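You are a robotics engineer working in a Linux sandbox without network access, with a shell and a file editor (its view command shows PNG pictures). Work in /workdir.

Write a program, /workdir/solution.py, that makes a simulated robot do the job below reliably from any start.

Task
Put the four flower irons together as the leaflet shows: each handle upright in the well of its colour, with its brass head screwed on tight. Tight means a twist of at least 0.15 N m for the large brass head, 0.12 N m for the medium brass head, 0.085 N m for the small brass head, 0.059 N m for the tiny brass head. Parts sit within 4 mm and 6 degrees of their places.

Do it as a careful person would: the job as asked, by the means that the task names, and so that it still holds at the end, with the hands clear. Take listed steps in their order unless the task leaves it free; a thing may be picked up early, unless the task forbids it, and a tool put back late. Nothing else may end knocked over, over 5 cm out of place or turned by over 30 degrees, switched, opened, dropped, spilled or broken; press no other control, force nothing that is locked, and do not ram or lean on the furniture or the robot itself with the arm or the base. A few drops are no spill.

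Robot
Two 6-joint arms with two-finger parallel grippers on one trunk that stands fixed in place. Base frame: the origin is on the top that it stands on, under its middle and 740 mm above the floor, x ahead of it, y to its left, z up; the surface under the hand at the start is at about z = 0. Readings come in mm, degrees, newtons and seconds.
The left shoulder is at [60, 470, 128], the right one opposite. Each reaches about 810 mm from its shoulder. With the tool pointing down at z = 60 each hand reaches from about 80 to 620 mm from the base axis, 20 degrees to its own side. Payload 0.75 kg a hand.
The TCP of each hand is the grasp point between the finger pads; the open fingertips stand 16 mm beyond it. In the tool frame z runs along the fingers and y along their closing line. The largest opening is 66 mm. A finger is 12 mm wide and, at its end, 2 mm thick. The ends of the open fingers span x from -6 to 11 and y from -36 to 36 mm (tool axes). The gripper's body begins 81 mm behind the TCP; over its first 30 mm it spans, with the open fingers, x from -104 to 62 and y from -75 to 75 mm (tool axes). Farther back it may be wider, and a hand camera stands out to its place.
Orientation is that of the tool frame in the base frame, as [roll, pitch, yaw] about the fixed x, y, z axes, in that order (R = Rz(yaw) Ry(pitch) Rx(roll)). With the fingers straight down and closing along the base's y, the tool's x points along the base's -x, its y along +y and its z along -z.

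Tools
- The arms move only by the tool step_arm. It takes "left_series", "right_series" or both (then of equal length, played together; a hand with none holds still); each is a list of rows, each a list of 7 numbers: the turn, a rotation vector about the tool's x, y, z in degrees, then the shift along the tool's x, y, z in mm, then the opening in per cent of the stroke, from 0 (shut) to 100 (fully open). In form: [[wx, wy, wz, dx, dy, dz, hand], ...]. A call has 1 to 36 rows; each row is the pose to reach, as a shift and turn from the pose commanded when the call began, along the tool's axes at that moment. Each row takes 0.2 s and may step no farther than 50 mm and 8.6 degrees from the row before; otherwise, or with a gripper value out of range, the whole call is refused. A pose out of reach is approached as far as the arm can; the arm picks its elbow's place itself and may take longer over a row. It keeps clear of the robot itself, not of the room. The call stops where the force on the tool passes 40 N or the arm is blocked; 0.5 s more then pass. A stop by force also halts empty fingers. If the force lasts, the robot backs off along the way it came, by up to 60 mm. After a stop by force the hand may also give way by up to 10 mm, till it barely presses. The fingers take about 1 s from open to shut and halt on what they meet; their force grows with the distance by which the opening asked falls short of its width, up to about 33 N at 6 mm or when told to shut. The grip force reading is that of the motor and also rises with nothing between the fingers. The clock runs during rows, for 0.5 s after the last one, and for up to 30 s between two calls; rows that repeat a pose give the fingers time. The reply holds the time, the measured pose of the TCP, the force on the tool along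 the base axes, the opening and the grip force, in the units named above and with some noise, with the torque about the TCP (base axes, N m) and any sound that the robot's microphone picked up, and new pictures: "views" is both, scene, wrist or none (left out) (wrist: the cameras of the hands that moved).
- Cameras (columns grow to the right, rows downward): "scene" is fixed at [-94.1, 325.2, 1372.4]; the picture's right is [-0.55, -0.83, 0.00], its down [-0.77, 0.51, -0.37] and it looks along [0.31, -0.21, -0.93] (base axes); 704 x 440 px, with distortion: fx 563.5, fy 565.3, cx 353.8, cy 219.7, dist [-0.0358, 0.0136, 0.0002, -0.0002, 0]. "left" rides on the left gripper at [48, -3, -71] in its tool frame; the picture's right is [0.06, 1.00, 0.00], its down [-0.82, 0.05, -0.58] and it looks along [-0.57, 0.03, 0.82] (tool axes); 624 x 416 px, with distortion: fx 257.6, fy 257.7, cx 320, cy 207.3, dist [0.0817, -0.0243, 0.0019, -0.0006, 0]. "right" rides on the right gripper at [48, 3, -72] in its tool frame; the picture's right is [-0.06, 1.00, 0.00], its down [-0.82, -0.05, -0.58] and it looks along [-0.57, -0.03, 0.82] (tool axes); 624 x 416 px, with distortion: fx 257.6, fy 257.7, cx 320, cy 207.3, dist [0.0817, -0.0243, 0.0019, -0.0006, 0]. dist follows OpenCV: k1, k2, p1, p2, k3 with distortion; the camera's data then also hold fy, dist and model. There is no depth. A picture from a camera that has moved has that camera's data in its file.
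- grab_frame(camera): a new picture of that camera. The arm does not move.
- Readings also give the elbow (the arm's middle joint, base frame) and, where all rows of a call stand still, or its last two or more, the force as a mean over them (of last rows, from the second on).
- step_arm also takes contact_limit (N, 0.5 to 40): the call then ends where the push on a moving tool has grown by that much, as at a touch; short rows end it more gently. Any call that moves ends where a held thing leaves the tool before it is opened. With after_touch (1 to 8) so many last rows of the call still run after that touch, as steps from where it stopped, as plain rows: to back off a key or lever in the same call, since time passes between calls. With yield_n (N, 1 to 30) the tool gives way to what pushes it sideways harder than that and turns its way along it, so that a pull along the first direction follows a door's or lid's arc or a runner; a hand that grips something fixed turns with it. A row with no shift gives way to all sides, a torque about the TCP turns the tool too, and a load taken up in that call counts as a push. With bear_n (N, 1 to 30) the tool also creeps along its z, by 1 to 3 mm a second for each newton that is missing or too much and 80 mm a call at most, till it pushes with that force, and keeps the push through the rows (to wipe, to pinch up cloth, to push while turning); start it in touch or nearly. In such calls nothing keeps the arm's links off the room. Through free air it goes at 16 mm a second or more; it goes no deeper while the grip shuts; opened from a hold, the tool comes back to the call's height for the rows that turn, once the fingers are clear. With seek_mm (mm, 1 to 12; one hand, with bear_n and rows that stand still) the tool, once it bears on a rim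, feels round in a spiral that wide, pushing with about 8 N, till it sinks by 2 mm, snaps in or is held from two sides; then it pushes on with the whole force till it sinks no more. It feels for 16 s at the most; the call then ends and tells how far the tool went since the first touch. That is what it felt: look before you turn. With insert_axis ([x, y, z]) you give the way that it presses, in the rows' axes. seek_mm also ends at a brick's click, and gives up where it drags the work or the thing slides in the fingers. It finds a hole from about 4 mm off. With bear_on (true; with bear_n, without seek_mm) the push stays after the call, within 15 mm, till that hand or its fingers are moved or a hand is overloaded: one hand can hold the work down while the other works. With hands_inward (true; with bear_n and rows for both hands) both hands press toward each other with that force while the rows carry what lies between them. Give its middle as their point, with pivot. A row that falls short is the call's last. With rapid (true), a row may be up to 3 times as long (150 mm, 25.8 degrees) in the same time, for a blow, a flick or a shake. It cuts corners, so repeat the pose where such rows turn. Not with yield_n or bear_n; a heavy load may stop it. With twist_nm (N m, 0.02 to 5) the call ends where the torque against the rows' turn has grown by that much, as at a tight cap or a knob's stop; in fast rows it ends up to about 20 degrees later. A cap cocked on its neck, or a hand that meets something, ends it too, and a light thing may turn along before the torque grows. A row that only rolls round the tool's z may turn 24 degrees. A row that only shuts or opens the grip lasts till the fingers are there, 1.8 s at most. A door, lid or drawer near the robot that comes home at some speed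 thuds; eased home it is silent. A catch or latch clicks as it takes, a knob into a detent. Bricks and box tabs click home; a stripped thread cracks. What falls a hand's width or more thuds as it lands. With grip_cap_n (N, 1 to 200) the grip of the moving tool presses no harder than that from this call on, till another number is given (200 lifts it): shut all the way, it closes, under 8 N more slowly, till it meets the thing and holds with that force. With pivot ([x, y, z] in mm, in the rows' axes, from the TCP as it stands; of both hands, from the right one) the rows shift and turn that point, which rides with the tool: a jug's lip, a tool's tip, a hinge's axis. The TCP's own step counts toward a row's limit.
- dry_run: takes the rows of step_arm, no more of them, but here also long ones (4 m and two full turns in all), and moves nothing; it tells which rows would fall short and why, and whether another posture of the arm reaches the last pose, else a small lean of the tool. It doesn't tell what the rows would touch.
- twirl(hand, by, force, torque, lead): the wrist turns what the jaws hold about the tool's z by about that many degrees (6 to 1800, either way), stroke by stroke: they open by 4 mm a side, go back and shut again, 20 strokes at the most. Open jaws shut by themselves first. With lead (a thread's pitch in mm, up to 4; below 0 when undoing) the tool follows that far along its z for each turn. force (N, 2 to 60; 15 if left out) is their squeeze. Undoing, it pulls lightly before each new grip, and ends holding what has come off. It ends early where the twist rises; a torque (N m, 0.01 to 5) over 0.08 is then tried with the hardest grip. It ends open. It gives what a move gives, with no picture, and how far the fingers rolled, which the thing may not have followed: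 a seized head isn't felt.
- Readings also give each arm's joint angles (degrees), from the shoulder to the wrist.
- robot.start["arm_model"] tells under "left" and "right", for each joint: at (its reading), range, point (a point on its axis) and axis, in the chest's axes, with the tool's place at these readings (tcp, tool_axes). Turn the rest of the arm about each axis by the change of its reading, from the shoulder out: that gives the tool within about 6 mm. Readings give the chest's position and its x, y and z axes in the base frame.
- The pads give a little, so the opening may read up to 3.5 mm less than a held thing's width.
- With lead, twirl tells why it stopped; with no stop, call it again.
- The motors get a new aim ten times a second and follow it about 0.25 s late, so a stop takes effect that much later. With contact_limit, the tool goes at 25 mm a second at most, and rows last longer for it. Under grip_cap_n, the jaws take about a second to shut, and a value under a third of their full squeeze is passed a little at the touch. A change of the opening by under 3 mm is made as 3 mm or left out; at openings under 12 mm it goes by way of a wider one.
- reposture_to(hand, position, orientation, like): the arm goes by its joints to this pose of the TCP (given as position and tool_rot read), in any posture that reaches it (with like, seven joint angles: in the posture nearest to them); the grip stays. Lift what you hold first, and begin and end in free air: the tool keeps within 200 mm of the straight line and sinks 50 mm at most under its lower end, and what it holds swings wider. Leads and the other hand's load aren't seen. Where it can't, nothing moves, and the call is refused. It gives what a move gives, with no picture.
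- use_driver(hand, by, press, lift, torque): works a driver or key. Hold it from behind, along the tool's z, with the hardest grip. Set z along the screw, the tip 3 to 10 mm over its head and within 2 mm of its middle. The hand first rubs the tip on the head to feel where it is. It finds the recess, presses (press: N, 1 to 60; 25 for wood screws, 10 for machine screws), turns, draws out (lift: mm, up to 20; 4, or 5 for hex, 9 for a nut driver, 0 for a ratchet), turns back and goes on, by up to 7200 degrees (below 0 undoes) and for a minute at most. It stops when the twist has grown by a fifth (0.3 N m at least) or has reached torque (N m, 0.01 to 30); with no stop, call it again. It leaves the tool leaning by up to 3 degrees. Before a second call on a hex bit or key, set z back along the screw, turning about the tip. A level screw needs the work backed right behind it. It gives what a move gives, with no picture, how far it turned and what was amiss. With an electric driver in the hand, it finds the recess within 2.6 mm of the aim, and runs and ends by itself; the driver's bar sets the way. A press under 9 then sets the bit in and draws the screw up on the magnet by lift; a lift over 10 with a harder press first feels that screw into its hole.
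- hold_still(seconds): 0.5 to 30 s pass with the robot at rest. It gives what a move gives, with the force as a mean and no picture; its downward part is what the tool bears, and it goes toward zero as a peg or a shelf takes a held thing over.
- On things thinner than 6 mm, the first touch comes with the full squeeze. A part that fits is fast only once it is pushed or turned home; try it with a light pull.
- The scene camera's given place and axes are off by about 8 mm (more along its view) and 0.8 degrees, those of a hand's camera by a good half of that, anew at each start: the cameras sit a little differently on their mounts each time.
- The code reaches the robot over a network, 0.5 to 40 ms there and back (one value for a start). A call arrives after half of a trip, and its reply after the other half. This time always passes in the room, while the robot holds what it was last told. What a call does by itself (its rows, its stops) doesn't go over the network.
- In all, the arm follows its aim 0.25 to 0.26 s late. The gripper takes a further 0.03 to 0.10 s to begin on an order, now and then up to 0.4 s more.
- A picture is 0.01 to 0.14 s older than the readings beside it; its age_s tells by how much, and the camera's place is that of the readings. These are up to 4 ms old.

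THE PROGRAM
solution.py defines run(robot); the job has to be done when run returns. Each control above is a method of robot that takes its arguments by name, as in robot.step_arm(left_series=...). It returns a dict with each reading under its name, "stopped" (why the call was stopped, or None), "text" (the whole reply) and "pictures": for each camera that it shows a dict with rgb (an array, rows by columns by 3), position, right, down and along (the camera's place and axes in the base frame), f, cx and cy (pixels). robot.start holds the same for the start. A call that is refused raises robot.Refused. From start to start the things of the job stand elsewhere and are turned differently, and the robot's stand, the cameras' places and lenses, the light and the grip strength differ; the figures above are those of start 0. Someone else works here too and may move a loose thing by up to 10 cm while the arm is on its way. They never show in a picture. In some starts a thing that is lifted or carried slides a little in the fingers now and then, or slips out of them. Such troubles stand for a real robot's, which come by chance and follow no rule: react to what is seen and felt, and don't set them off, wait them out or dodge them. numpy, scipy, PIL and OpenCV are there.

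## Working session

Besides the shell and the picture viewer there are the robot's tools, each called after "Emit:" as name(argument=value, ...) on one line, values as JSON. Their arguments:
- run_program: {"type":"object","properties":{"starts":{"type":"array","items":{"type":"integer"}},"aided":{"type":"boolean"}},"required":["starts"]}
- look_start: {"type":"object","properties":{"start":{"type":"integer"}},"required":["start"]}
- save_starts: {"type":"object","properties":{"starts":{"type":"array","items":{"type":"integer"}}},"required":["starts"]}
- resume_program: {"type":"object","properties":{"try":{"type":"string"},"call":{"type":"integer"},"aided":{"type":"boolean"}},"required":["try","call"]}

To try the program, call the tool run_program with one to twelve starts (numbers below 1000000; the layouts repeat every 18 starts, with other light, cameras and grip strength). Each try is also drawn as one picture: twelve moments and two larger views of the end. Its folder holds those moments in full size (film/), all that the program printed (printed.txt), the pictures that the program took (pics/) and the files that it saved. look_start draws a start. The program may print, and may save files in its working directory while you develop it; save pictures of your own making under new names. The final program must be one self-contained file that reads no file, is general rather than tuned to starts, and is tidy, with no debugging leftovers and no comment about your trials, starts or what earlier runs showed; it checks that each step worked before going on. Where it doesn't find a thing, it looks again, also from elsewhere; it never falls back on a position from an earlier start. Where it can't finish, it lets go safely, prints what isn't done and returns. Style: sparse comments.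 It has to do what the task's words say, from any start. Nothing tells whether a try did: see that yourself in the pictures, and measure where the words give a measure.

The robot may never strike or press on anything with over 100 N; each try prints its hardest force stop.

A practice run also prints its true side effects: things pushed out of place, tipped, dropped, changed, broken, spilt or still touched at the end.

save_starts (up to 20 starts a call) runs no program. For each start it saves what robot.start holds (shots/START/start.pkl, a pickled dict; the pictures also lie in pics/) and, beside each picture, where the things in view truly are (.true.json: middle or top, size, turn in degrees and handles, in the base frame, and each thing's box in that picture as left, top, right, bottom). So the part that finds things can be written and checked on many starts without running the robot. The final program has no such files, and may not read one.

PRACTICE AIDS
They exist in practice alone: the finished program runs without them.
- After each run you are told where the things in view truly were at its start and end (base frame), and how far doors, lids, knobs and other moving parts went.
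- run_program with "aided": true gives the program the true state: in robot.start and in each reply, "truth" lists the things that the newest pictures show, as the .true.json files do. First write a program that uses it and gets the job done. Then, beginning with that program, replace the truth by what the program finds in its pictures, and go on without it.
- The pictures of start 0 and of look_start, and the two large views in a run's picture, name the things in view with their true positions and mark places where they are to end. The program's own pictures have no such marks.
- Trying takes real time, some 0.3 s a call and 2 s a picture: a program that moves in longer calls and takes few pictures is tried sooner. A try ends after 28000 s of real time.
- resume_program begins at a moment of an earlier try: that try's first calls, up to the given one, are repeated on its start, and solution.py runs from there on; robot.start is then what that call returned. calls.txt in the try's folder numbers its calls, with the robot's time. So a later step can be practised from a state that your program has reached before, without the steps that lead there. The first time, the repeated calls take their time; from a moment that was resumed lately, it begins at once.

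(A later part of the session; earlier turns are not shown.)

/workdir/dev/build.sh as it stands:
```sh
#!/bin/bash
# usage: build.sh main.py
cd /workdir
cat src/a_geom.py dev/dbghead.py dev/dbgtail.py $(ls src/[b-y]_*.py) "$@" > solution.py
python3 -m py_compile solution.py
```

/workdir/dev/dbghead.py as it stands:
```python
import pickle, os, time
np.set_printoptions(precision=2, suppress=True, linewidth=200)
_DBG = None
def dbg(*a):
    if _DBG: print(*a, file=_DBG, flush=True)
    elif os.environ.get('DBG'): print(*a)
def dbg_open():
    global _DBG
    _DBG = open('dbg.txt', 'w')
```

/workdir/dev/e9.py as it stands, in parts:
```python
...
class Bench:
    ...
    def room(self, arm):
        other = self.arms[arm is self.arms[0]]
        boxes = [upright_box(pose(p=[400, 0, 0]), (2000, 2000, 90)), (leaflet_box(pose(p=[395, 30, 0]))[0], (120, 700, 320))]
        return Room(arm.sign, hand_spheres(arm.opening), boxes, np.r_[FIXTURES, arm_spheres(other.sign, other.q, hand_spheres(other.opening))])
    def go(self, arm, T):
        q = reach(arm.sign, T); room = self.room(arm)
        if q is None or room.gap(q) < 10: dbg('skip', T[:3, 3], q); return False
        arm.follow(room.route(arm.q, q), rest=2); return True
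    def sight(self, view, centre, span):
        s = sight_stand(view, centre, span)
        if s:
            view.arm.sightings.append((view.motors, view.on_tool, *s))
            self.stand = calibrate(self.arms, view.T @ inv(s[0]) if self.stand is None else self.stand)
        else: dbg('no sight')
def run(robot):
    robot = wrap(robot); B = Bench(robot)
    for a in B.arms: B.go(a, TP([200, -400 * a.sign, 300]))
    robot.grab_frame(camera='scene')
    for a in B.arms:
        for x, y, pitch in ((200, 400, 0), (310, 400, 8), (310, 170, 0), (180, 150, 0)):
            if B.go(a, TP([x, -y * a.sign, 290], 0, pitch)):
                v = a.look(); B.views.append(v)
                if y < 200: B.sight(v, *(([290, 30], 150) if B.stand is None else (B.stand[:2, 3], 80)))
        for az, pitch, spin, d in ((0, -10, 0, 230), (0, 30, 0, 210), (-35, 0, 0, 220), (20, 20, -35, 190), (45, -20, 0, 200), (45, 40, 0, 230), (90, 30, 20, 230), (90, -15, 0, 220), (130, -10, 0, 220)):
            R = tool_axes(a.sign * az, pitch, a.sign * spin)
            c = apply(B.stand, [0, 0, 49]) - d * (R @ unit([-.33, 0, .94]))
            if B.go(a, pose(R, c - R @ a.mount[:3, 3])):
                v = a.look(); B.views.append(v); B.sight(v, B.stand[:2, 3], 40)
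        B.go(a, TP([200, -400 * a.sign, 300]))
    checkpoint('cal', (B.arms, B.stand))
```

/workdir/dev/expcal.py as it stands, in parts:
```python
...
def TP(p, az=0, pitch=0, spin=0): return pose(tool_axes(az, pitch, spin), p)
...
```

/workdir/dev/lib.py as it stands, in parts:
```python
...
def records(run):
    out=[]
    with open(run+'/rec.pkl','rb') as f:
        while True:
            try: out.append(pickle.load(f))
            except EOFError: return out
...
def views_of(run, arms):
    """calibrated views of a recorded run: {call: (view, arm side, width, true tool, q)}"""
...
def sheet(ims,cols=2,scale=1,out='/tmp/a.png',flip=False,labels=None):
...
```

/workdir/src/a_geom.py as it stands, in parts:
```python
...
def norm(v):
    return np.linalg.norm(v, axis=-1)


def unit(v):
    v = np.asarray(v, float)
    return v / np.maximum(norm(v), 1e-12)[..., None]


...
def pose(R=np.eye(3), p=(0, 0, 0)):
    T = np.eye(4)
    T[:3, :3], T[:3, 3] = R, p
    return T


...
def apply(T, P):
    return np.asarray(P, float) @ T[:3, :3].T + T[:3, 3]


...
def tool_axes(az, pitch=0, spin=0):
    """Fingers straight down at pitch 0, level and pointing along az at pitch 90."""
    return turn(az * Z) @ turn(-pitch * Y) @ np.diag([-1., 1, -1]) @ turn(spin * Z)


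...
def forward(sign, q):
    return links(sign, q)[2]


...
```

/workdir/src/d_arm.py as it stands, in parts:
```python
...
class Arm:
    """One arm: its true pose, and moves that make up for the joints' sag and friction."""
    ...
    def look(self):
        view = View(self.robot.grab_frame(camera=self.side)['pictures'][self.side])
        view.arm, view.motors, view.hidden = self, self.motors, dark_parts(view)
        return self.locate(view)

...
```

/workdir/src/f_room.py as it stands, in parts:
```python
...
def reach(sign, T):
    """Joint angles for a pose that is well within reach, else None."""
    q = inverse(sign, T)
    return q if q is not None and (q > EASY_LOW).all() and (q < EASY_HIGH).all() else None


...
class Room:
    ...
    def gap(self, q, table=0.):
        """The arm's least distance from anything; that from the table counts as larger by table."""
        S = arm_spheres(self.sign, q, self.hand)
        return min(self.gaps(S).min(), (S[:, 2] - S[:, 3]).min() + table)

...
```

```bash
cd /workdir; for d in $(ls -d runs/*_start{18,19,20}); do echo $d; grep -E 'skip|no sight' $d/dbg.txt | cut -c1-100; grep calibrated $d/dbg.txt | tail -1; done
```

```text
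runs/023_start18
skip [330.82  19.39 197.03] None
skip [349.01  -0.22 165.35] None
skip [334.23   3.05 186.78] None
skip [336.71  16.02 197.73] None
skip [316.76  30.64 185.5 ] None
skip [357.24  32.76 166.  ] None
skip [342.34  29.53 187.46] None
skip [342.71  19.28 187.86] None
calibrated [339.97  18.87  -0.09] rms 1.0609685951978167 max 4.762503828047798 [-1.25  0.02  0.07  2.74 -1.12 -0.74 -0.32 -0.14 -0.07 -3.04 -5.02  1.88] [-0.91  0.03 -0.34  1.87 -0.66 -0.14 -0.31  0.26  0.16  0.76 -1.14 -2.65]
runs/023_start19
skip [334.94  23.7  197.05] None
skip [352.44   9.25 165.28] None
skip [337.17  12.65 186.75] None
skip [331.7   20.43 197.58] None
skip [311.41  34.78 185.48] None
skip [351.2   36.83 165.73] None
skip [334.54  33.18 187.25] None
skip [334.32  23.12 187.72] None
calibrated [331.63  21.81  -0.1 ] rms 0.9259823565461991 max 3.6780644189535394 [ 0.41  0.2   0.11 -1.69  0.34 -2.56 -0.64 -0.14 -0.06  3.33  0.45  0.66] [ 0.22 -0.04 -0.56  0.19  0.69 -3.8   0.59  0.23  0.12 -0.46  0.76 -1.37]
runs/023_start20
no sight
skip [274.87 -37.71 197.28] None
skip [264.2  -43.71 185.02] None
skip [305.49 -43.25 165.61] None
skip [291.48 -39.9  187.04] None
skip [292.02 -29.8  187.42] None
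skip [307.78 -16.59 166.4 ] None
skip [292.77 -19.48 187.85] None
calibrated [289.5  -30.09   0.47] rms 0.9519347610589065 max 4.74698101763949 [ 0.01 -0.65 -0.02  0.09 -1.6   5.08  0.14  0.09 -0.06  1.16 -1.22  6.89] [ 0.3   0.36 -0.58 -0.41 -1.84 -0.23 -0.32 -0.15 -0.11  1.49  4.62  0.16]
```

```bash
cd /workdir && python3 - <<'EOF'
s=open('dev/e9.py').read()
i=s.index("        for az, pitch, spin, d in"); j=s.index("        B.go(a, TP([200, -400 * a.sign, 300]))\n    checkpoint")
s=s[:i]+'''        room = B.room(a); Q = []
        for az in range(-45, 151, 15):
            for pitch in (-20, -5, 10, 25, 40):
                for spin, d in ((0, 175), (-25, 220), (25, 220), (0, 260)):
                    R = tool_axes(a.sign * az, pitch, spin)
                    c = apply(B.stand, [0, 0, 49]) - d * (R @ unit([-.3, 0, .94]))
                    q = reach(a.sign, pose(R, c - R @ a.mount[:3, 3]))
                    if q is not None and room.gap(q) > 22: Q.append(q)
        Q = np.array(Q); W = np.array([2, 2, 1.5, 1, 1.5, .7]); chosen = [a.q]
        for _ in range(7): chosen.append(Q[norm((Q[:, None] - chosen) * W).min(1).argmax()])
        chosen = chosen[1:]
        while chosen:
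            q = chosen.pop(int(np.argmin(norm((chosen - a.q) * W)))); dbg('view', q)
            if B.go(a, forward(a.sign, q)):
                v = a.look(); B.views.append(v); B.sight(v, B.stand[:2, 3], 40)
'''+s[j:]
open('dev/e9.py','w').write(s)
EOF
dev/build.sh dev/expcal.py dev/e9.py
```

```text
(no output)
```

Emit:
run_program(starts=[18,19,20,21,22,23,24,25,26], aided=true)

```text
start 18: the program ran to its end; ended at 83 s after 49 calls; force stops 0; side effects: none; picture: runs/024_start18/film.png
truly, at the start (base frame, mm): red iron handle middle [411.0, 320.0, 22.0], turned -64.0 degrees; green iron handle middle [359.0, 428.0, 22.0], turned -64.0 degrees; blue iron handle middle [437.0, 266.0, 22.0], turned -64.0 degrees; yellow iron handle middle [385.0, 374.0, 22.0], turned -64.0 degrees; large brass head middle [412.0, -74.0, 13.0], turned 155.0 degrees; medium brass head middle [416.0, -367.0, 10.0], turned 67.0 degrees; small brass head middle [407.0, -187.0, 8.0], turned -17.0 degrees; tiny brass head middle [237.0, -330.0, 45.0], turned -100.0 degrees; handle rest middle [398.0, 347.0, 7.0], turned -64.0 degrees; leaflet middle [627.0, 37.0, 133.0], turned -89.0 degrees; drilled block middle [242.0, -300.0, 21.0], turned -100.0 degrees
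truly, at the end (base frame, mm): red iron handle middle [411.0, 320.0, 22.0], turned -64.0 degrees; green iron handle middle [359.0, 428.0, 22.0], turned -64.0 degrees; blue iron handle middle [437.0, 266.0, 22.0], turned -64.0 degrees; yellow iron handle middle [385.0, 374.0, 22.0], turned -64.0 degrees; large brass head middle [412.0, -74.0, 13.0], turned 155.0 degrees; medium brass head middle [416.0, -367.0, 10.0], turned 67.0 degrees; small brass head middle [407.0, -187.0, 8.0], turned -17.0 degrees; tiny brass head middle [237.0, -330.0, 45.0], turned -100.0 degrees; drilled block middle [242.0, -300.0, 21.0], turned -100.0 degrees; handle rest middle [398.0, 347.0, 7.0], turned -64.0 degrees

start 19: the program ran to its end; ended at 82 s after 50 calls; force stops 0; side effects: none; picture: runs/024_start19/film.png
truly, at the start (base frame, mm): red iron handle middle [245.0, 294.0, 22.0], turned -89.0 degrees; green iron handle middle [242.0, 414.0, 22.0], turned -89.0 degrees; blue iron handle middle [247.0, 234.0, 22.0], turned -89.0 degrees; yellow iron handle middle [244.0, 354.0, 22.0], turned -89.0 degrees; large brass head middle [427.0, -277.0, 13.0], turned 77.0 degrees; medium brass head middle [259.0, -232.0, 10.0], turned 46.0 degrees; small brass head middle [404.0, -12.0, 8.0], turned 61.0 degrees; tiny brass head middle [358.0, -325.0, 45.0], turned -90.0 degrees; handle rest middle [245.0, 324.0, 7.0], turned -89.0 degrees; drilled block middle [358.0, -295.0, 21.0], turned -90.0 degrees; leaflet middle [604.0, -52.0, 133.0], turned -90.0 degrees
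truly, at the end (base frame, mm): red iron handle middle [245.0, 294.0, 22.0], turned -89.0 degrees; green iron handle middle [242.0, 414.0, 22.0], turned -89.0 degrees; blue iron handle middle [247.0, 234.0, 22.0], turned -89.0 degrees; yellow iron handle middle [244.0, 354.0, 22.0], turned -89.0 degrees; large brass head middle [427.0, -277.0, 13.0], turned 77.0 degrees; medium brass head middle [259.0, -232.0, 10.0], turned 46.0 degrees; small brass head middle [404.0, -12.0, 8.0], turned 61.0 degrees; tiny brass head middle [358.0, -325.0, 45.0], turned -90.0 degrees; handle rest middle [245.0, 324.0, 7.0], turned -89.0 degrees; drilled block middle [358.0, -295.0, 21.0], turned -90.0 degrees

start 20: the program ran to its end; ended at 81 s after 49 calls; force stops 0; side effects: none; picture: runs/024_start20/film.png
truly, at the start (base frame, mm): red iron handle middle [263.0, 228.0, 22.0], turned -88.0 degrees; green iron handle middle [259.0, 348.0, 22.0], turned -88.0 degrees; blue iron handle middle [265.0, 168.0, 22.0], turned -88.0 degrees; yellow iron handle middle [261.0, 288.0, 22.0], turned -88.0 degrees; large brass head middle [392.0, -46.0, 13.0], turned 137.0 degrees; medium brass head middle [357.0, -310.0, 10.0], turned 113.0 degrees; small brass head middle [234.0, -10.0, 8.0], turned -81.0 degrees; tiny brass head middle [198.0, -333.0, 45.0], turned -77.0 degrees; leaflet middle [564.0, -44.0, 133.0], turned -89.0 degrees; handle rest middle [262.0, 258.0, 7.0], turned -88.0 degrees; drilled block middle [191.0, -303.0, 21.0], turned -77.0 degrees
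truly, at the end (base frame, mm): red iron handle middle [263.0, 228.0, 22.0], turned -88.0 degrees; green iron handle middle [259.0, 348.0, 22.0], turned -88.0 degrees; blue iron handle middle [265.0, 168.0, 22.0], turned -88.0 degrees; yellow iron handle middle [261.0, 288.0, 22.0], turned -88.0 degrees; large brass head middle [392.0, -46.0, 13.0], turned 137.0 degrees; medium brass head middle [357.0, -310.0, 10.0], turned 113.0 degrees; small brass head middle [234.0, -10.0, 8.0], turned -81.0 degrees; tiny brass head middle [198.0, -333.0, 45.0], turned -77.0 degrees; drilled block middle [191.0, -303.0, 21.0], turned -77.0 degrees; handle rest middle [262.0, 258.0, 7.0], turned -88.0 degrees

start 21: the program ran to its end; ended at 75 s after 49 calls; force stops 0; side effects: none; picture: runs/024_start21/film.png
truly, at the start (base frame, mm): red iron handle middle [381.0, 222.0, 22.0], turned -75.0 degrees; green iron handle middle [349.0, 338.0, 22.0], turned -75.0 degrees; blue iron handle middle [397.0, 164.0, 22.0], turned -75.0 degrees; yellow iron handle middle [365.0, 280.0, 22.0], turned -75.0 degrees; large brass head middle [96.0, -295.0, 13.0], turned -144.0 degrees; medium brass head middle [493.0, -351.0, 10.0], turned 108.0 degrees; small brass head middle [202.0, -9.0, 8.0], turned -98.0 degrees; tiny brass head middle [327.0, -379.0, 45.0], turned -86.0 degrees; handle rest middle [373.0, 251.0, 7.0], turned -75.0 degrees; drilled block middle [325.0, -349.0, 21.0], turned -86.0 degrees; leaflet middle [587.0, -30.0, 133.0], turned -90.0 degrees
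truly, at the end (base frame, mm): red iron handle middle [381.0, 222.0, 22.0], turned -75.0 degrees; green iron handle middle [349.0, 338.0, 22.0], turned -75.0 degrees; blue iron handle middle [397.0, 164.0, 22.0], turned -75.0 degrees; yellow iron handle middle [365.0, 280.0, 22.0], turned -75.0 degrees; large brass head middle [96.0, -295.0, 13.0], turned -144.0 degrees; medium brass head middle [493.0, -351.0, 10.0], turned 108.0 degrees; small brass head middle [202.0, -9.0, 8.0], turned -98.0 degrees; tiny brass head middle [327.0, -379.0, 45.0], turned -86.0 degrees; drilled block middle [325.0, -349.0, 21.0], turned -86.0 degrees; handle rest middle [373.0, 251.0, 7.0], turned -75.0 degrees

start 22: the program ran to its end; ended at 85 s after 49 calls; force stops 0; side effects: none; picture: runs/024_start22/film.png
truly, at the start (base frame, mm): red iron handle middle [254.0, 272.0, 22.0], turned -62.0 degrees; green iron handle middle [197.0, 377.0, 22.0], turned -62.0 degrees; blue iron handle middle [283.0, 219.0, 22.0], turned -62.0 degrees; yellow iron handle middle [226.0, 324.0, 22.0], turned -62.0 degrees; large brass head middle [252.0, -434.0, 13.0], turned -156.0 degrees; medium brass head middle [420.0, -273.0, 10.0], turned -59.0 degrees; small brass head middle [392.0, -430.0, 8.0], turned 69.0 degrees; tiny brass head middle [292.0, -254.0, 45.0], turned -73.0 degrees; drilled block middle [283.0, -225.0, 21.0], turned -73.0 degrees; leaflet middle [598.0, 121.0, 133.0], turned -86.0 degrees; handle rest middle [240.0, 298.0, 7.0], turned -62.0 degrees; grey stock box middle [648.0, -430.0, 29.0], turned -88.0 degrees
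truly, at the end (base frame, mm): red iron handle middle [254.0, 272.0, 22.0], turned -62.0 degrees; green iron handle middle [197.0, 377.0, 22.0], turned -62.0 degrees; blue iron handle middle [283.0, 219.0, 22.0], turned -62.0 degrees; yellow iron handle middle [226.0, 324.0, 22.0], turned -62.0 degrees; large brass head middle [252.0, -434.0, 13.0], turned -156.0 degrees; medium brass head middle [420.0, -273.0, 10.0], turned -59.0 degrees; small brass head middle [392.0, -430.0, 8.0], turned 69.0 degrees; tiny brass head middle [292.0, -254.0, 45.0], turned -73.0 degrees; handle rest middle [240.0, 298.0, 7.0], turned -62.0 degrees; drilled block middle [283.0, -225.0, 21.0], turned -73.0 degrees

start 23: the program ran to its end; ended at 83 s after 49 calls; force stops 0; side effects: none; picture: runs/024_start23/film.png
truly, at the start (base frame, mm): red iron handle middle [259.0, 255.0, 22.0], turned -74.0 degrees; green iron handle middle [225.0, 370.0, 22.0], turned -74.0 degrees; blue iron handle middle [275.0, 197.0, 22.0], turned -74.0 degrees; yellow iron handle middle [242.0, 312.0, 22.0], turned -74.0 degrees; large brass head middle [366.0, -159.0, 13.0], turned -60.0 degrees; medium brass head middle [521.0, -330.0, 10.0], turned 142.0 degrees; small brass head middle [303.0, -287.0, 8.0], turned -99.0 degrees; tiny brass head middle [189.0, -302.0, 45.0], turned -55.0 degrees; handle rest middle [250.0, 284.0, 7.0], turned -74.0 degrees; leaflet middle [545.0, 75.0, 133.0], turned -93.0 degrees; drilled block middle [172.0, -278.0, 21.0], turned -55.0 degrees
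truly, at the end (base frame, mm): red iron handle middle [259.0, 255.0, 22.0], turned -74.0 degrees; green iron handle middle [225.0, 370.0, 22.0], turned -74.0 degrees; blue iron handle middle [275.0, 197.0, 22.0], turned -74.0 degrees; yellow iron handle middle [242.0, 312.0, 22.0], turned -74.0 degrees; large brass head middle [366.0, -159.0, 13.0], turned -60.0 degrees; medium brass head middle [521.0, -330.0, 10.0], turned 142.0 degrees; small brass head middle [303.0, -287.0, 8.0], turned -99.0 degrees; tiny brass head middle [189.0, -302.0, 45.0], turned -55.0 degrees; drilled block middle [172.0, -278.0, 21.0], turned -55.0 degrees; handle rest middle [250.0, 284.0, 7.0], turned -74.0 degrees; cream rose middle [162.0, 805.0, 71.0], turned 180.0 degrees

start 24: the program ran to its end; ended at 79 s after 49 calls; force stops 0; side effects: none; picture: runs/024_start24/film.png
truly, at the start (base frame, mm): red iron handle middle [289.0, 367.0, 22.0], turned -103.0 degrees; green iron handle middle [316.0, 484.0, 22.0], turned -103.0 degrees; blue iron handle middle [276.0, 308.0, 22.0], turned -103.0 degrees; yellow iron handle middle [303.0, 425.0, 22.0], turned -103.0 degrees; large brass head middle [331.0, -358.0, 13.0], turned -114.0 degrees; medium brass head middle [479.0, -160.0, 10.0], turned -156.0 degrees; small brass head middle [386.0, 120.0, 8.0], turned -119.0 degrees; tiny brass head middle [223.0, -275.0, 45.0], turned -80.0 degrees; grey stock box middle [598.0, -380.0, 29.0], turned -88.0 degrees; handle rest middle [296.0, 396.0, 7.0], turned -103.0 degrees; leaflet middle [551.0, 141.0, 133.0], turned -98.0 degrees; black stock box middle [578.0, -698.0, 29.0], turned -93.0 degrees; drilled block middle [217.0, -245.0,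 21.0], turned -80.0 degrees
truly, at the end (base frame, mm): red iron handle middle [289.0, 367.0, 22.0], turned -103.0 degrees; green iron handle middle [316.0, 484.0, 22.0], turned -103.0 degrees; blue iron handle middle [276.0, 308.0, 22.0], turned -103.0 degrees; yellow iron handle middle [303.0, 425.0, 22.0], turned -103.0 degrees; large brass head middle [331.0, -358.0, 13.0], turned -114.0 degrees; medium brass head middle [479.0, -160.0, 10.0], turned -156.0 degrees; small brass head middle [386.0, 120.0, 8.0], turned -119.0 degrees; tiny brass head middle [223.0, -275.0, 45.0], turned -80.0 degrees; handle rest middle [296.0, 396.0, 7.0], turned -103.0 degrees; drilled block middle [217.0, -245.0, 21.0], turned -80.0 degrees

start 25: the program ran to its end; ended at 75 s after 49 calls; force stops 0; side effects: none; picture: runs/024_start25/film.png
truly, at the start (base frame, mm): red iron handle middle [339.0, 237.0, 22.0], turned -88.0 degrees; green iron handle middle [334.0, 357.0, 22.0], turned -88.0 degrees; blue iron handle middle [341.0, 177.0, 22.0], turned -88.0 degrees; yellow iron handle middle [336.0, 297.0, 22.0], turned -88.0 degrees; large brass head middle [320.0, -18.0, 13.0], turned -97.0 degrees; medium brass head middle [54.0, -300.0, 10.0], turned 107.0 degrees; small brass head middle [173.0, -68.0, 8.0], turned 63.0 degrees; tiny brass head middle [331.0, -351.0, 45.0], turned -62.0 degrees; handle rest middle [338.0, 267.0, 7.0], turned -88.0 degrees; leaflet middle [537.0, -30.0, 133.0], turned -90.0 degrees; drilled block middle [317.0, -324.0, 21.0], turned -62.0 degrees
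truly, at the end (base frame, mm): red iron handle middle [339.0, 237.0, 22.0], turned -88.0 degrees; green iron handle middle [334.0, 357.0, 22.0], turned -88.0 degrees; blue iron handle middle [341.0, 177.0, 22.0], turned -88.0 degrees; yellow iron handle middle [336.0, 297.0, 22.0], turned -88.0 degrees; large brass head middle [320.0, -18.0, 13.0], turned -97.0 degrees; medium brass head middle [54.0, -300.0, 10.0], turned 107.0 degrees; small brass head middle [173.0, -68.0, 8.0], turned 63.0 degrees; tiny brass head middle [331.0, -351.0, 45.0], turned -62.0 degrees; drilled block middle [317.0, -324.0, 21.0], turned -62.0 degrees; handle rest middle [338.0, 267.0, 7.0], turned -88.0 degrees

start 26: the program ran to its end; ended at 76 s after 49 calls; force stops 0; side effects: none; picture: runs/024_start26/film.png
truly, at the start (base frame, mm): red iron handle middle [293.0, 258.0, 22.0], turned -73.0 degrees; green iron handle middle [257.0, 373.0, 22.0], turned -73.0 degrees; blue iron handle middle [310.0, 201.0, 22.0], turned -73.0 degrees; yellow iron handle middle [275.0, 315.0, 22.0], turned -73.0 degrees; large brass head middle [370.0, -36.0, 13.0], turned 38.0 degrees; medium brass head middle [352.0, -148.0, 10.0], turned -143.0 degrees; small brass head middle [450.0, -411.0, 8.0], turned -11.0 degrees; tiny brass head middle [254.0, -350.0, 45.0], turned -57.0 degrees; leaflet middle [552.0, 45.0, 133.0], turned -98.0 degrees; handle rest middle [284.0, 287.0, 7.0], turned -73.0 degrees; drilled block middle [237.0, -325.0, 21.0], turned -57.0 degrees
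truly, at the end (base frame, mm): red iron handle middle [293.0, 258.0, 22.0], turned -73.0 degrees; green iron handle middle [257.0, 373.0, 22.0], turned -73.0 degrees; blue iron handle middle [310.0, 201.0, 22.0], turned -73.0 degrees; yellow iron handle middle [275.0, 315.0, 22.0], turned -73.0 degrees; large brass head middle [370.0, -36.0, 13.0], turned 38.0 degrees; medium brass head middle [352.0, -148.0, 10.0], turned -143.0 degrees; small brass head middle [450.0, -411.0, 8.0], turned -11.0 degrees; tiny brass head middle [254.0, -350.0, 45.0], turned -57.0 degrees; drilled block middle [237.0, -325.0, 21.0], turned -57.0 degrees; handle rest middle [284.0, 287.0, 7.0], turned -73.0 degrees
```

Emit:
run_program(starts=[27,28,29,30,31,32,33,34,35], aided=true)

```text
start 27: the program ran to its end; ended at 71 s after 49 calls; force stops 0; side effects: none; picture: runs/025_start27/film.png
truly, at the start (base frame, mm): red iron handle middle [331.0, 378.0, 22.0], turned -83.0 degrees; green iron handle middle [315.0, 497.0, 22.0], turned -83.0 degrees; blue iron handle middle [338.0, 318.0, 22.0], turned -83.0 degrees; yellow iron handle middle [323.0, 437.0, 22.0], turned -83.0 degrees; large brass head middle [369.0, 113.0, 13.0], turned -152.0 degrees; medium brass head middle [444.0, -293.0, 10.0], turned -81.0 degrees; small brass head middle [105.0, -332.0, 8.0], turned -121.0 degrees; tiny brass head middle [300.0, -277.0, 45.0], turned -90.0 degrees; leaflet middle [499.0, 36.0, 133.0], turned -85.0 degrees; drilled block middle [300.0, -247.0, 21.0], turned -90.0 degrees; handle rest middle [327.0, 407.0, 7.0], turned -83.0 degrees
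truly, at the end (base frame, mm): red iron handle middle [331.0, 378.0, 22.0], turned -83.0 degrees; green iron handle middle [315.0, 497.0, 22.0], turned -83.0 degrees; blue iron handle middle [338.0, 318.0, 22.0], turned -83.0 degrees; yellow iron handle middle [323.0, 437.0, 22.0], turned -83.0 degrees; large brass head middle [369.0, 113.0, 13.0], turned -152.0 degrees; medium brass head middle [444.0, -293.0, 10.0], turned -81.0 degrees; small brass head middle [105.0, -332.0, 8.0], turned -121.0 degrees; tiny brass head middle [300.0, -277.0, 45.0], turned -90.0 degrees; handle rest middle [327.0, 407.0, 7.0], turned -83.0 degrees; drilled block middle [300.0, -247.0, 21.0], turned -90.0 degrees

start 28: the program ran to its end; ended at 84 s after 49 calls; force stops 0; side effects: none; picture: runs/025_start28/film.png
truly, at the start (base frame, mm): red iron handle middle [338.0, 350.0, 22.0], turned -60.0 degrees; green iron handle middle [278.0, 455.0, 22.0], turned -60.0 degrees; blue iron handle middle [367.0, 298.0, 22.0], turned -60.0 degrees; yellow iron handle middle [308.0, 403.0, 22.0], turned -60.0 degrees; large brass head middle [447.0, -467.0, 13.0], turned 176.0 degrees; medium brass head middle [465.0, -367.0, 10.0], turned 43.0 degrees; small brass head middle [271.0, -375.0, 8.0], turned 55.0 degrees; tiny brass head middle [358.0, -325.0, 45.0], turned -90.0 degrees; leaflet middle [539.0, -45.0, 133.0], turned -85.0 degrees; drilled block middle [358.0, -295.0, 21.0], turned -90.0 degrees; handle rest middle [323.0, 377.0, 7.0], turned -60.0 degrees
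truly, at the end (base frame, mm): red iron handle middle [338.0, 350.0, 22.0], turned -60.0 degrees; green iron handle middle [278.0, 455.0, 22.0], turned -60.0 degrees; blue iron handle middle [367.0, 298.0, 22.0], turned -60.0 degrees; yellow iron handle middle [308.0, 403.0, 22.0], turned -60.0 degrees; large brass head middle [447.0, -467.0, 13.0], turned 176.0 degrees; medium brass head middle [465.0, -367.0, 10.0], turned 43.0 degrees; small brass head middle [271.0, -375.0, 8.0], turned 55.0 degrees; tiny brass head middle [358.0, -325.0, 45.0], turned -90.0 degrees; handle rest middle [323.0, 377.0, 7.0], turned -60.0 degrees; drilled block middle [358.0, -295.0, 21.0], turned -90.0 degrees

start 29: the program ran to its end; ended at 77 s after 50 calls; force stops 0; side effects: none; picture: runs/025_start29/film.png
truly, at the start (base frame, mm): red iron handle middle [304.0, 322.0, 22.0], turned -103.0 degrees; green iron handle middle [331.0, 439.0, 22.0], turned -103.0 degrees; blue iron handle middle [291.0, 263.0, 22.0], turned -103.0 degrees; yellow iron handle middle [317.0, 380.0, 22.0], turned -103.0 degrees; large brass head middle [482.0, -260.0, 13.0], turned 82.0 degrees; medium brass head middle [331.0, -137.0, 10.0], turned 169.0 degrees; small brass head middle [182.0, -335.0, 8.0], turned -42.0 degrees; tiny brass head middle [358.0, -325.0, 45.0], turned -90.0 degrees; drilled block middle [358.0, -295.0, 21.0], turned -90.0 degrees; handle rest middle [311.0, 351.0, 7.0], turned -103.0 degrees; leaflet middle [625.0, 85.0, 133.0], turned -92.0 degrees
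truly, at the end (base frame, mm): red iron handle middle [304.0, 322.0, 22.0], turned -103.0 degrees; green iron handle middle [331.0, 439.0, 22.0], turned -103.0 degrees; blue iron handle middle [291.0, 263.0, 22.0], turned -103.0 degrees; yellow iron handle middle [317.0, 380.0, 22.0], turned -103.0 degrees; large brass head middle [482.0, -260.0, 13.0], turned 82.0 degrees; medium brass head middle [331.0, -137.0, 10.0], turned 169.0 degrees; small brass head middle [182.0, -335.0, 8.0], turned -42.0 degrees; tiny brass head middle [358.0, -325.0, 45.0], turned -90.0 degrees; handle rest middle [311.0, 351.0, 7.0], turned -103.0 degrees; drilled block middle [358.0, -295.0, 21.0], turned -90.0 degrees

start 30: the program ran to its end; ended at 77 s after 49 calls; force stops 0; side effects: none; picture: runs/025_start30/film.png
truly, at the start (base frame, mm): red iron handle middle [336.0, 343.0, 22.0], turned -58.0 degrees; green iron handle middle [273.0, 445.0, 22.0], turned -58.0 degrees; blue iron handle middle [368.0, 292.0, 22.0], turned -58.0 degrees; yellow iron handle middle [305.0, 394.0, 22.0], turned -58.0 degrees; large brass head middle [157.0, -141.0, 13.0], turned -30.0 degrees; medium brass head middle [312.0, -305.0, 10.0], turned 164.0 degrees; small brass head middle [429.0, 41.0, 8.0], turned -141.0 degrees; tiny brass head middle [426.0, -238.0, 45.0], turned -89.0 degrees; handle rest middle [320.0, 369.0, 7.0], turned -58.0 degrees; drilled block middle [426.0, -208.0, 21.0], turned -89.0 degrees; leaflet middle [610.0, 7.0, 133.0], turned -89.0 degrees
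truly, at the end (base frame, mm): red iron handle middle [336.0, 343.0, 22.0], turned -58.0 degrees; green iron handle middle [273.0, 445.0, 22.0], turned -58.0 degrees; blue iron handle middle [368.0, 292.0, 22.0], turned -58.0 degrees; yellow iron handle middle [305.0, 394.0, 22.0], turned -58.0 degrees; large brass head middle [157.0, -141.0, 13.0], turned -30.0 degrees; medium brass head middle [312.0, -305.0, 10.0], turned 164.0 degrees; small brass head middle [429.0, 41.0, 8.0], turned -141.0 degrees; tiny brass head middle [426.0, -238.0, 45.0], turned -89.0 degrees; handle rest middle [320.0, 369.0, 7.0], turned -58.0 degrees; drilled block middle [426.0, -208.0, 21.0], turned -89.0 degrees

start 31: the program ran to its end; ended at 80 s after 49 calls; force stops 0; side effects: none; picture: runs/025_start31/film.png
truly, at the start (base frame, mm): red iron handle middle [281.0, 286.0, 22.0], turned -95.0 degrees; green iron handle middle [291.0, 405.0, 22.0], turned -95.0 degrees; blue iron handle middle [276.0, 226.0, 22.0], turned -95.0 degrees; yellow iron handle middle [286.0, 345.0, 22.0], turned -95.0 degrees; large brass head middle [264.0, -103.0, 13.0], turned -95.0 degrees; medium brass head middle [264.0, -433.0, 10.0], turned 111.0 degrees; small brass head middle [203.0, -200.0, 8.0], turned 57.0 degrees; tiny brass head middle [446.0, -397.0, 45.0], turned -68.0 degrees; handle rest middle [284.0, 315.0, 7.0], turned -95.0 degrees; leaflet middle [587.0, -4.0, 133.0], turned -101.0 degrees; drilled block middle [435.0, -369.0, 21.0], turned -68.0 degrees
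truly, at the end (base frame, mm): red iron handle middle [281.0, 286.0, 22.0], turned -95.0 degrees; green iron handle middle [291.0, 405.0, 22.0], turned -95.0 degrees; blue iron handle middle [276.0, 226.0, 22.0], turned -95.0 degrees; yellow iron handle middle [286.0, 345.0, 22.0], turned -95.0 degrees; large brass head middle [264.0, -103.0, 13.0], turned -95.0 degrees; medium brass head middle [264.0, -433.0, 10.0], turned 111.0 degrees; small brass head middle [203.0, -200.0, 8.0], turned 57.0 degrees; tiny brass head middle [446.0, -397.0, 45.0], turned -68.0 degrees; handle rest middle [284.0, 315.0, 7.0], turned -95.0 degrees; drilled block middle [435.0, -369.0, 21.0], turned -68.0 degrees

start 32: the program ran to its end; ended at 75 s after 49 calls; force stops 0; side effects: none; picture: runs/025_start32/film.png
truly, at the start (base frame, mm): red iron handle middle [295.0, 310.0, 22.0], turned -56.0 degrees; green iron handle middle [227.0, 409.0, 22.0], turned -56.0 degrees; blue iron handle middle [328.0, 261.0, 22.0], turned -56.0 degrees; yellow iron handle middle [261.0, 360.0, 22.0], turned -56.0 degrees; large brass head middle [340.0, -58.0, 13.0], turned 94.0 degrees; medium brass head middle [235.0, -175.0, 10.0], turned 81.0 degrees; small brass head middle [464.0, -451.0, 8.0], turned -121.0 degrees; leaflet middle [548.0, 66.0, 133.0], turned -90.0 degrees; handle rest middle [278.0, 335.0, 7.0], turned -56.0 degrees; drilled block middle [215.0, -378.0, 21.0], turned -57.0 degrees
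truly, at the end (base frame, mm): red iron handle middle [295.0, 310.0, 22.0], turned -56.0 degrees; green iron handle middle [227.0, 409.0, 22.0], turned -56.0 degrees; blue iron handle middle [328.0, 261.0, 22.0], turned -56.0 degrees; yellow iron handle middle [261.0, 360.0, 22.0], turned -56.0 degrees; large brass head middle [340.0, -58.0, 13.0], turned 94.0 degrees; medium brass head middle [235.0, -175.0, 10.0], turned 81.0 degrees; small brass head middle [464.0, -451.0, 8.0], turned -121.0 degrees; tiny brass head middle [231.0, -403.0, 45.0], turned -57.0 degrees; drilled block middle [215.0, -378.0, 21.0], turned -57.0 degrees; handle rest middle [278.0, 335.0, 7.0], turned -56.0 degrees; cream rose middle [162.0, 805.0, 71.0], turned 180.0 degrees

start 33: the program ran to its end; ended at 73 s after 49 calls; force stops 0; side effects: none; picture: runs/025_start33/film.png
truly, at the start (base frame, mm): red iron handle middle [290.0, 356.0, 22.0], turned -115.0 degrees; green iron handle middle [341.0, 464.0, 22.0], turned -115.0 degrees; blue iron handle middle [264.0, 302.0, 22.0], turned -115.0 degrees; yellow iron handle middle [315.0, 410.0, 22.0], turned -115.0 degrees; large brass head middle [391.0, -268.0, 13.0], turned 84.0 degrees; medium brass head middle [356.0, -69.0, 10.0], turned -180.0 degrees; small brass head middle [274.0, -95.0, 8.0], turned -154.0 degrees; tiny brass head middle [239.0, -302.0, 45.0], turned -94.0 degrees; leaflet middle [529.0, 43.0, 133.0], turned -88.0 degrees; handle rest middle [302.0, 383.0, 7.0], turned -115.0 degrees; drilled block middle [241.0, -272.0, 21.0], turned -94.0 degrees; grey stock box middle [548.0, -380.0, 29.0], turned -88.0 degrees
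truly, at the end (base frame, mm): red iron handle middle [290.0, 356.0, 22.0], turned -115.0 degrees; green iron handle middle [341.0, 464.0, 22.0], turned -115.0 degrees; blue iron handle middle [264.0, 302.0, 22.0], turned -115.0 degrees; yellow iron handle middle [315.0, 410.0, 22.0], turned -115.0 degrees; large brass head middle [391.0, -268.0, 13.0], turned 84.0 degrees; medium brass head middle [356.0, -69.0, 10.0], turned -180.0 degrees; small brass head middle [274.0, -95.0, 8.0], turned -154.0 degrees; tiny brass head middle [239.0, -302.0, 45.0], turned -94.0 degrees; drilled block middle [241.0, -272.0, 21.0], turned -94.0 degrees; handle rest middle [302.0, 383.0, 7.0], turned -115.0 degrees; grey stock box middle [548.0, -380.0, 29.0], turned -88.0 degrees

start 34: the program ran to its end; ended at 79 s after 49 calls; force stops 0; side effects: none; picture: runs/025_start34/film.png
truly, at the start (base frame, mm): red iron handle middle [289.0, 249.0, 22.0], turned -103.0 degrees; green iron handle middle [315.0, 366.0, 22.0], turned -103.0 degrees; blue iron handle middle [275.0, 190.0, 22.0], turned -103.0 degrees; yellow iron handle middle [302.0, 307.0, 22.0], turned -103.0 degrees; large brass head middle [224.0, -37.0, 13.0], turned 79.0 degrees; medium brass head middle [408.0, -297.0, 10.0], turned 107.0 degrees; small brass head middle [197.0, -163.0, 8.0], turned 101.0 degrees; tiny brass head middle [308.0, -385.0, 45.0], turned -89.0 degrees; handle rest middle [295.0, 278.0, 7.0], turned -103.0 degrees; leaflet middle [577.0, 71.0, 133.0], turned -88.0 degrees; drilled block middle [308.0, -355.0, 21.0], turned -89.0 degrees
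truly, at the end (base frame, mm): red iron handle middle [289.0, 249.0, 22.0], turned -103.0 degrees; green iron handle middle [315.0, 366.0, 22.0], turned -103.0 degrees; blue iron handle middle [275.0, 190.0, 22.0], turned -103.0 degrees; yellow iron handle middle [302.0, 307.0, 22.0], turned -103.0 degrees; large brass head middle [224.0, -37.0, 13.0], turned 79.0 degrees; medium brass head middle [408.0, -297.0, 10.0], turned 107.0 degrees; small brass head middle [197.0, -163.0, 8.0], turned 101.0 degrees; tiny brass head middle [308.0, -385.0, 45.0], turned -89.0 degrees; drilled block middle [308.0, -355.0, 21.0], turned -89.0 degrees; handle rest middle [295.0, 278.0, 7.0], turned -103.0 degrees

start 35: the program ran to its end; ended at 80 s after 50 calls; force stops 0; side effects: none; picture: runs/025_start35/film.png
truly, at the start (base frame, mm): red iron handle middle [360.0, 333.0, 22.0], turned -69.0 degrees; green iron handle middle [317.0, 444.0, 22.0], turned -69.0 degrees; blue iron handle middle [382.0, 277.0, 22.0], turned -69.0 degrees; yellow iron handle middle [338.0, 389.0, 22.0], turned -69.0 degrees; large brass head middle [280.0, -341.0, 13.0], turned 61.0 degrees; medium brass head middle [233.0, -194.0, 10.0], turned 155.0 degrees; small brass head middle [326.0, -69.0, 45.0], turned -158.0 degrees; drilled block middle [435.0, -253.0, 21.0], turned -66.0 degrees; handle rest middle [349.0, 361.0, 7.0], turned -69.0 degrees; leaflet middle [637.0, 20.0, 133.0], turned -90.0 degrees
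truly, at the end (base frame, mm): red iron handle middle [360.0, 333.0, 22.0], turned -69.0 degrees; green iron handle middle [317.0, 444.0, 22.0], turned -69.0 degrees; blue iron handle middle [382.0, 277.0, 22.0], turned -69.0 degrees; yellow iron handle middle [338.0, 389.0, 22.0], turned -69.0 degrees; large brass head middle [280.0, -341.0, 13.0], turned 61.0 degrees; medium brass head middle [233.0, -194.0, 10.0], turned 155.0 degrees; small brass head middle [326.0, -69.0, 45.0], turned -158.0 degrees; tiny brass head middle [447.0, -280.0, 45.0], turned -66.0 degrees; handle rest middle [349.0, 361.0, 7.0], turned -69.0 degrees; drilled block middle [435.0, -253.0, 21.0], turned -66.0 degrees
```

```bash
cd /workdir; for d in $(ls -d runs/02[45]_start*); do echo $d $(grep -cE 'skip' $d/dbg.txt) $(grep -cE 'no sight' $d/dbg.txt) $(grep calibrated $d/dbg.txt | tail -1); done; df -h /workdir | tail -1; du -sh runs
```

```text
runs/024_start18 0 0 calibrated [339.65 19.21 -0.06] rms 1.2342157055699157 max 5.479266225519533 [-1.29 -0.11 0.24 2.8 -1.18 -0.69 -0.23 -0.18 -0.07 -3.13 -4.63 2. ] [-0.9 0.04 -0.36 1.9 -0.66 -0.18 -0.27 0.24 0.17 1.02 -1.18 -2.57]
runs/024_start19 0 1 calibrated [331.3 22.12 -0.08] rms 1.118223894810538 max 6.355263516439251 [ 0.43 0.15 0.22 -1.67 0.31 -2.46 -0.63 -0.2 -0.07 3.67 0.72 0.6 ] [ 0.27 0.19 -0.76 0.2 0.86 -3.72 0.48 0.29 0.14 -0.79 1.1 -2.11]
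runs/024_start20 0 1 calibrated [289.13 -30.2 0.42] rms 1.4428845932605088 max 5.890803789341411 [ 0.05 -0.46 -0.09 0.1 -1.59 5.12 -0.03 0.02 -0.07 1.65 -0.84 6.11] [ 0.31 0.35 -0.52 -0.39 -1.83 -0.16 -0.38 -0.05 -0.04 1.06 4.6 0.01]
runs/024_start21 0 0 calibrated [285.84 -29.63 0.3 ] rms 1.5545637389255589 max 6.082535215604462 [ 0.38 0.2 -0.17 -1.44 -0.74 -2.01 0.11 0.18 0.21 0.12 -2.44 -5.26] [ 1.66 0.45 -0.13 -3.14 -2.77 -1.83 0.19 -0.09 -0.12 -3.79 -2.8 -4.4 ]
runs/024_start22 0 1 calibrated [328.13 20.42 0.24] rms 1.0611178279965394 max 3.8484233195358017 [ 0.43 0.47 -0.54 -1.48 2.14 3.83 0.14 0.17 0.06 -2.81 1.65 -1.42] [ 1.22 0.16 -0.03 -2.34 0.37 -1.32 0.22 -0.18 -0.16 2.45 1.2 3.12]
runs/024_start23 0 0 calibrated [285.21 -28.59 0.2 ] rms 1.508964726408711 max 5.088465062831338 [-1.51 -0.31 0.6 3.07 0.08 -0.85 -0.34 -0.29 -0.18 1.86 -0.03 7.95] [-0.92 -0.31 -0.19 2.86 -0.24 -3.02 -0.01 -0.15 -0.13 2.54 0.28 1.44]
runs/024_start24 0 7 calibrated [189.81 35.45 -11.26] rms 3.1474581390829672 max 22.13327191049446 [10.64 0.29 -0.15 1.54 3.51 -1.28 -0.2 -0.56 -0.29 -1.91 -4.61 -8.05] [ 22.56 0.67 -0.25 -1.86 0.21 32.03 -0.59 -0.55 -0.25 -40.47 7.09 -3.17]
runs/024_start25 0 2 calibrated [241.09 -31.1 -0.02] rms 1.0918145263943861 max 3.3486930162507202 [-0.99 -0.19 -0.01 2.28 -1.55 -2.6 0. -0.07 0.04 -5.18 1.2 1.99] [ 0.14 -0.23 -0.05 -0.32 -2.2 1.78 0.43 0.19 0.16 0.99 1.81 -0.44]
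runs/024_start26 0 0 calibrated [282.66 -30.26 -0.25] rms 1.0369239042848615 max 3.619414535458426 [-0.32 0.07 -0.13 1.06 0.19 0.77 -0.2 0.35 0.19 -0.15 1.12 -0.94] [-0.57 -0.33 0.14 0.9 0.56 -1.82 0.41 0.53 0.3 -0.72 -4.28 9.64]
runs/025_start27 0 0 calibrated [284.12 69.32 -0.43] rms 1.775432177839155 max 7.574494867056467 [-0.22 -0.34 0.05 1.19 -0.42 -1.44 0.42 0.13 0.09 -0.19 4.58 0.62] [-2.28 -0.17 -0.18 4.4 2.82 2.22 -0.27 -0.33 -0.21 0.04 2.99 -5.4 ]
runs/025_start28 0 0 calibrated [336.77 20.79 0.21] rms 1.6271012162960634 max 6.587574971916482 [-1.35 -0.08 -0.41 2.79 0.62 -5.21 0.21 -0.37 -0.19 1.72 -2.35 1.97] [-0.25 -0.35 -0.06 0.97 -1.06 1.87 -0.01 0.02 0.13 -5.75 -2.35 -4.33]
runs/025_start29 0 0 calibrated [335.52 22.1 0.16] rms 0.9693017317252638 max 3.1033738668759554 [-0.24 0.08 0.41 -0.13 -0.9 3.39 -0.54 0.3 0.19 -0.83 -5.16 8.53] [-0.03 -0.03 -0.07 0.79 -1.38 -0.06 -0.38 -0.07 -0.07 1.42 -0.71 -2. ]
runs/025_start30 0 0 calibrated [335.3 22.43 -0.13] rms 0.9343797129100414 max 2.780158382877186 [ 2.17 0.36 -0.23 -5.83 -1.09 0.54 0.12 -0.04 -0.07 1.4 -0.98 13.9 ] [-0.61 -0.06 -0.03 2.08 -0.73 -2.05 -0.02 0.19 0.11 1.14 -1.54 2.71]
runs/025_start31 0 1 calibrated [333.89 -31.69 -0.28] rms 1.0342193078894983 max 3.3139495476102345 [ 0.72 -0.19 -0.11 -0.65 -1.64 -0.2 -0.72 -0.23 -0.18 0.19 3.19 -2.77] [ 0.32 -0.34 0.44 -1.45 -0.64 -1.91 0.48 0.08 -0.03 1.82 -5.53 -2.98]
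runs/025_start32 0 0 calibrated [282.44 -30.81 -0.86] rms 1.4619276865134987 max 5.612570776860168 [ 0.21 0.01 0.5 0.61 -1.56 -0.08 0.12 0.3 0.18 1.77 -0.88 2.98] [-1.84 -0.08 -0.31 2.91 2.77 -1.79 -0.34 0.14 0.07 -1.42 3.52 -0.92]
runs/025_start33 0 3 calibrated [228.81 72.38 0.49] rms 0.9959411221350991 max 3.71341318014033 [ 0.39 0.39 -0.57 -1.85 2.55 -3.79 0.17 -0.04 0.03 -0.25 3.59 -6.13] [ 0.65 -0.28 -0.07 0.28 -0.74 1.46 -0.63 0.06 0.05 4.77 3. 2.11]
runs/025_start34 0 0 calibrated [282.73 -31.18 0.04] rms 1.5601917351846515 max 5.022388759688682 [-1.31 0.28 -0.11 3.42 0.74 -0.47 -0.97 -0.23 -0.07 2.12 -2.42 2.69] [ 0.16 0.34 0.1 -0.8 -0.01 -1.04 -0.26 -0.21 -0.14 -1.31 0.29 6.94]
runs/025_start35 0 1 calibrated [329.68 21.21 0.36] rms 1.43114754206909 max 5.079031293778126 [ 0.36 0.16 0.17 -1.65 1.04 2.15 -0.06 0.26 0.13 3.85 2.43 0.85] [ 1.38 0.18 0.11 -2.37 -0.98 1.25 0.39 -0.07 -0.07 5.46 4.41 -8.58]
/dev/vda        252G  2.8G   79G   4% /
1.4G	runs
```

```bash
cd /workdir && cat >> dev/lib.py <<'EOF'
def survey_of(run):
    """(arms, views in order with .arm/.motors/.truth, scene view, truth)"""
    rec=records(run); st=rec[0][3]
    class R: start=st
    latest=dict(st); latest.pop('pictures'); arms=[Arm(R,s,latest) for s in('left','right')]
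    V=views_of(run,arms); truth={}
    for n,name,kw,r in rec:
        for t in r.get('truth',[]) or []: truth[t['name']]=t
    return arms,[v for v in V.values() if hasattr(v,'arm')],[v for v in V.values() if not hasattr(v,'arm')],truth
SURVEYS=sorted(glob.glob('/workdir/runs/02[45]_start*'),key=lambda d:int(d.split('start')[1]))
EOF
cat > /tmp/v.py <<'EOF'
exec(open('/workdir/dev/lib.py').read())
arms,V,sc,truth=survey_of(SURVEYS[6])
sheet([v.rgb for v in V],5,.62,labels=range(30))
EOF
python3 /tmp/v.py; grep -E 'calib|no sight' runs/024_start24/dbg.txt | cut -c1-120
```

```text
calibrated [276.69  68.52   0.28] rms 0.27033192960322616 max 1.1827997828020325 [ 0.03 -0.11 -0.03  1.8   2.96 -0.34  0
calibrated [274.98  70.78  -0.59] rms 0.43870095809982995 max 1.298635007135187 [-0.07 -0.15  0.18  1.73  3.13 -1.34 -0.
calibrated [267.91  65.54  -0.47] rms 0.5830987986780427 max 1.715952473641842 [-0.05  0.13  0.09  1.56  3.35 -1.19 -0.3
calibrated [268.24  68.08  -0.62] rms 0.6695113628405115 max 1.5657599546525724 [-0.07  0.09  0.08  1.51  3.42 -1.37 -0.
calibrated [268.29  67.72  -0.62] rms 0.6762598977737823 max 1.6490255437301862 [-0.07  0.15  0.04  1.52  3.46 -1.34 -0.
calibrated [267.92  67.75  -0.58] rms 0.6962291453647597 max 1.6608150139243363 [-0.06  0.2  -0.01  1.54  3.49 -1.29 -0.
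calibrated [268.17  67.23  -0.56] rms 0.7638837086498216 max 1.7040699597403826 [-0.06  0.3  -0.14  1.54  3.52 -1.28 -0.
calibrated [268.16  67.26  -0.52] rms 0.772443619009163 max 1.864274036200647 [-0.06  0.27 -0.11  1.54  3.51 -1.24 -0.2 
calibrated [268.27  67.12  -0.55] rms 0.971936753679012 max 4.899496974634938 [-0.06  0.29 -0.16  1.54  3.51 -1.27 -0.2 
calibrated [270.48  68.25  -0.24] rms 1.545488219697432 max 10.716554702996481 [-0.37  0.29 -0.16  1.54  3.51 -1.27 -0.2
calibrated [189.81  35.45 -11.26] rms 3.1474581390829672 max 22.13327191049446 [10.64  0.29 -0.15  1.54  3.51 -1.28 -0.2
no sight
no sight
no sight
no sight
no sight
no sight
no sight
```

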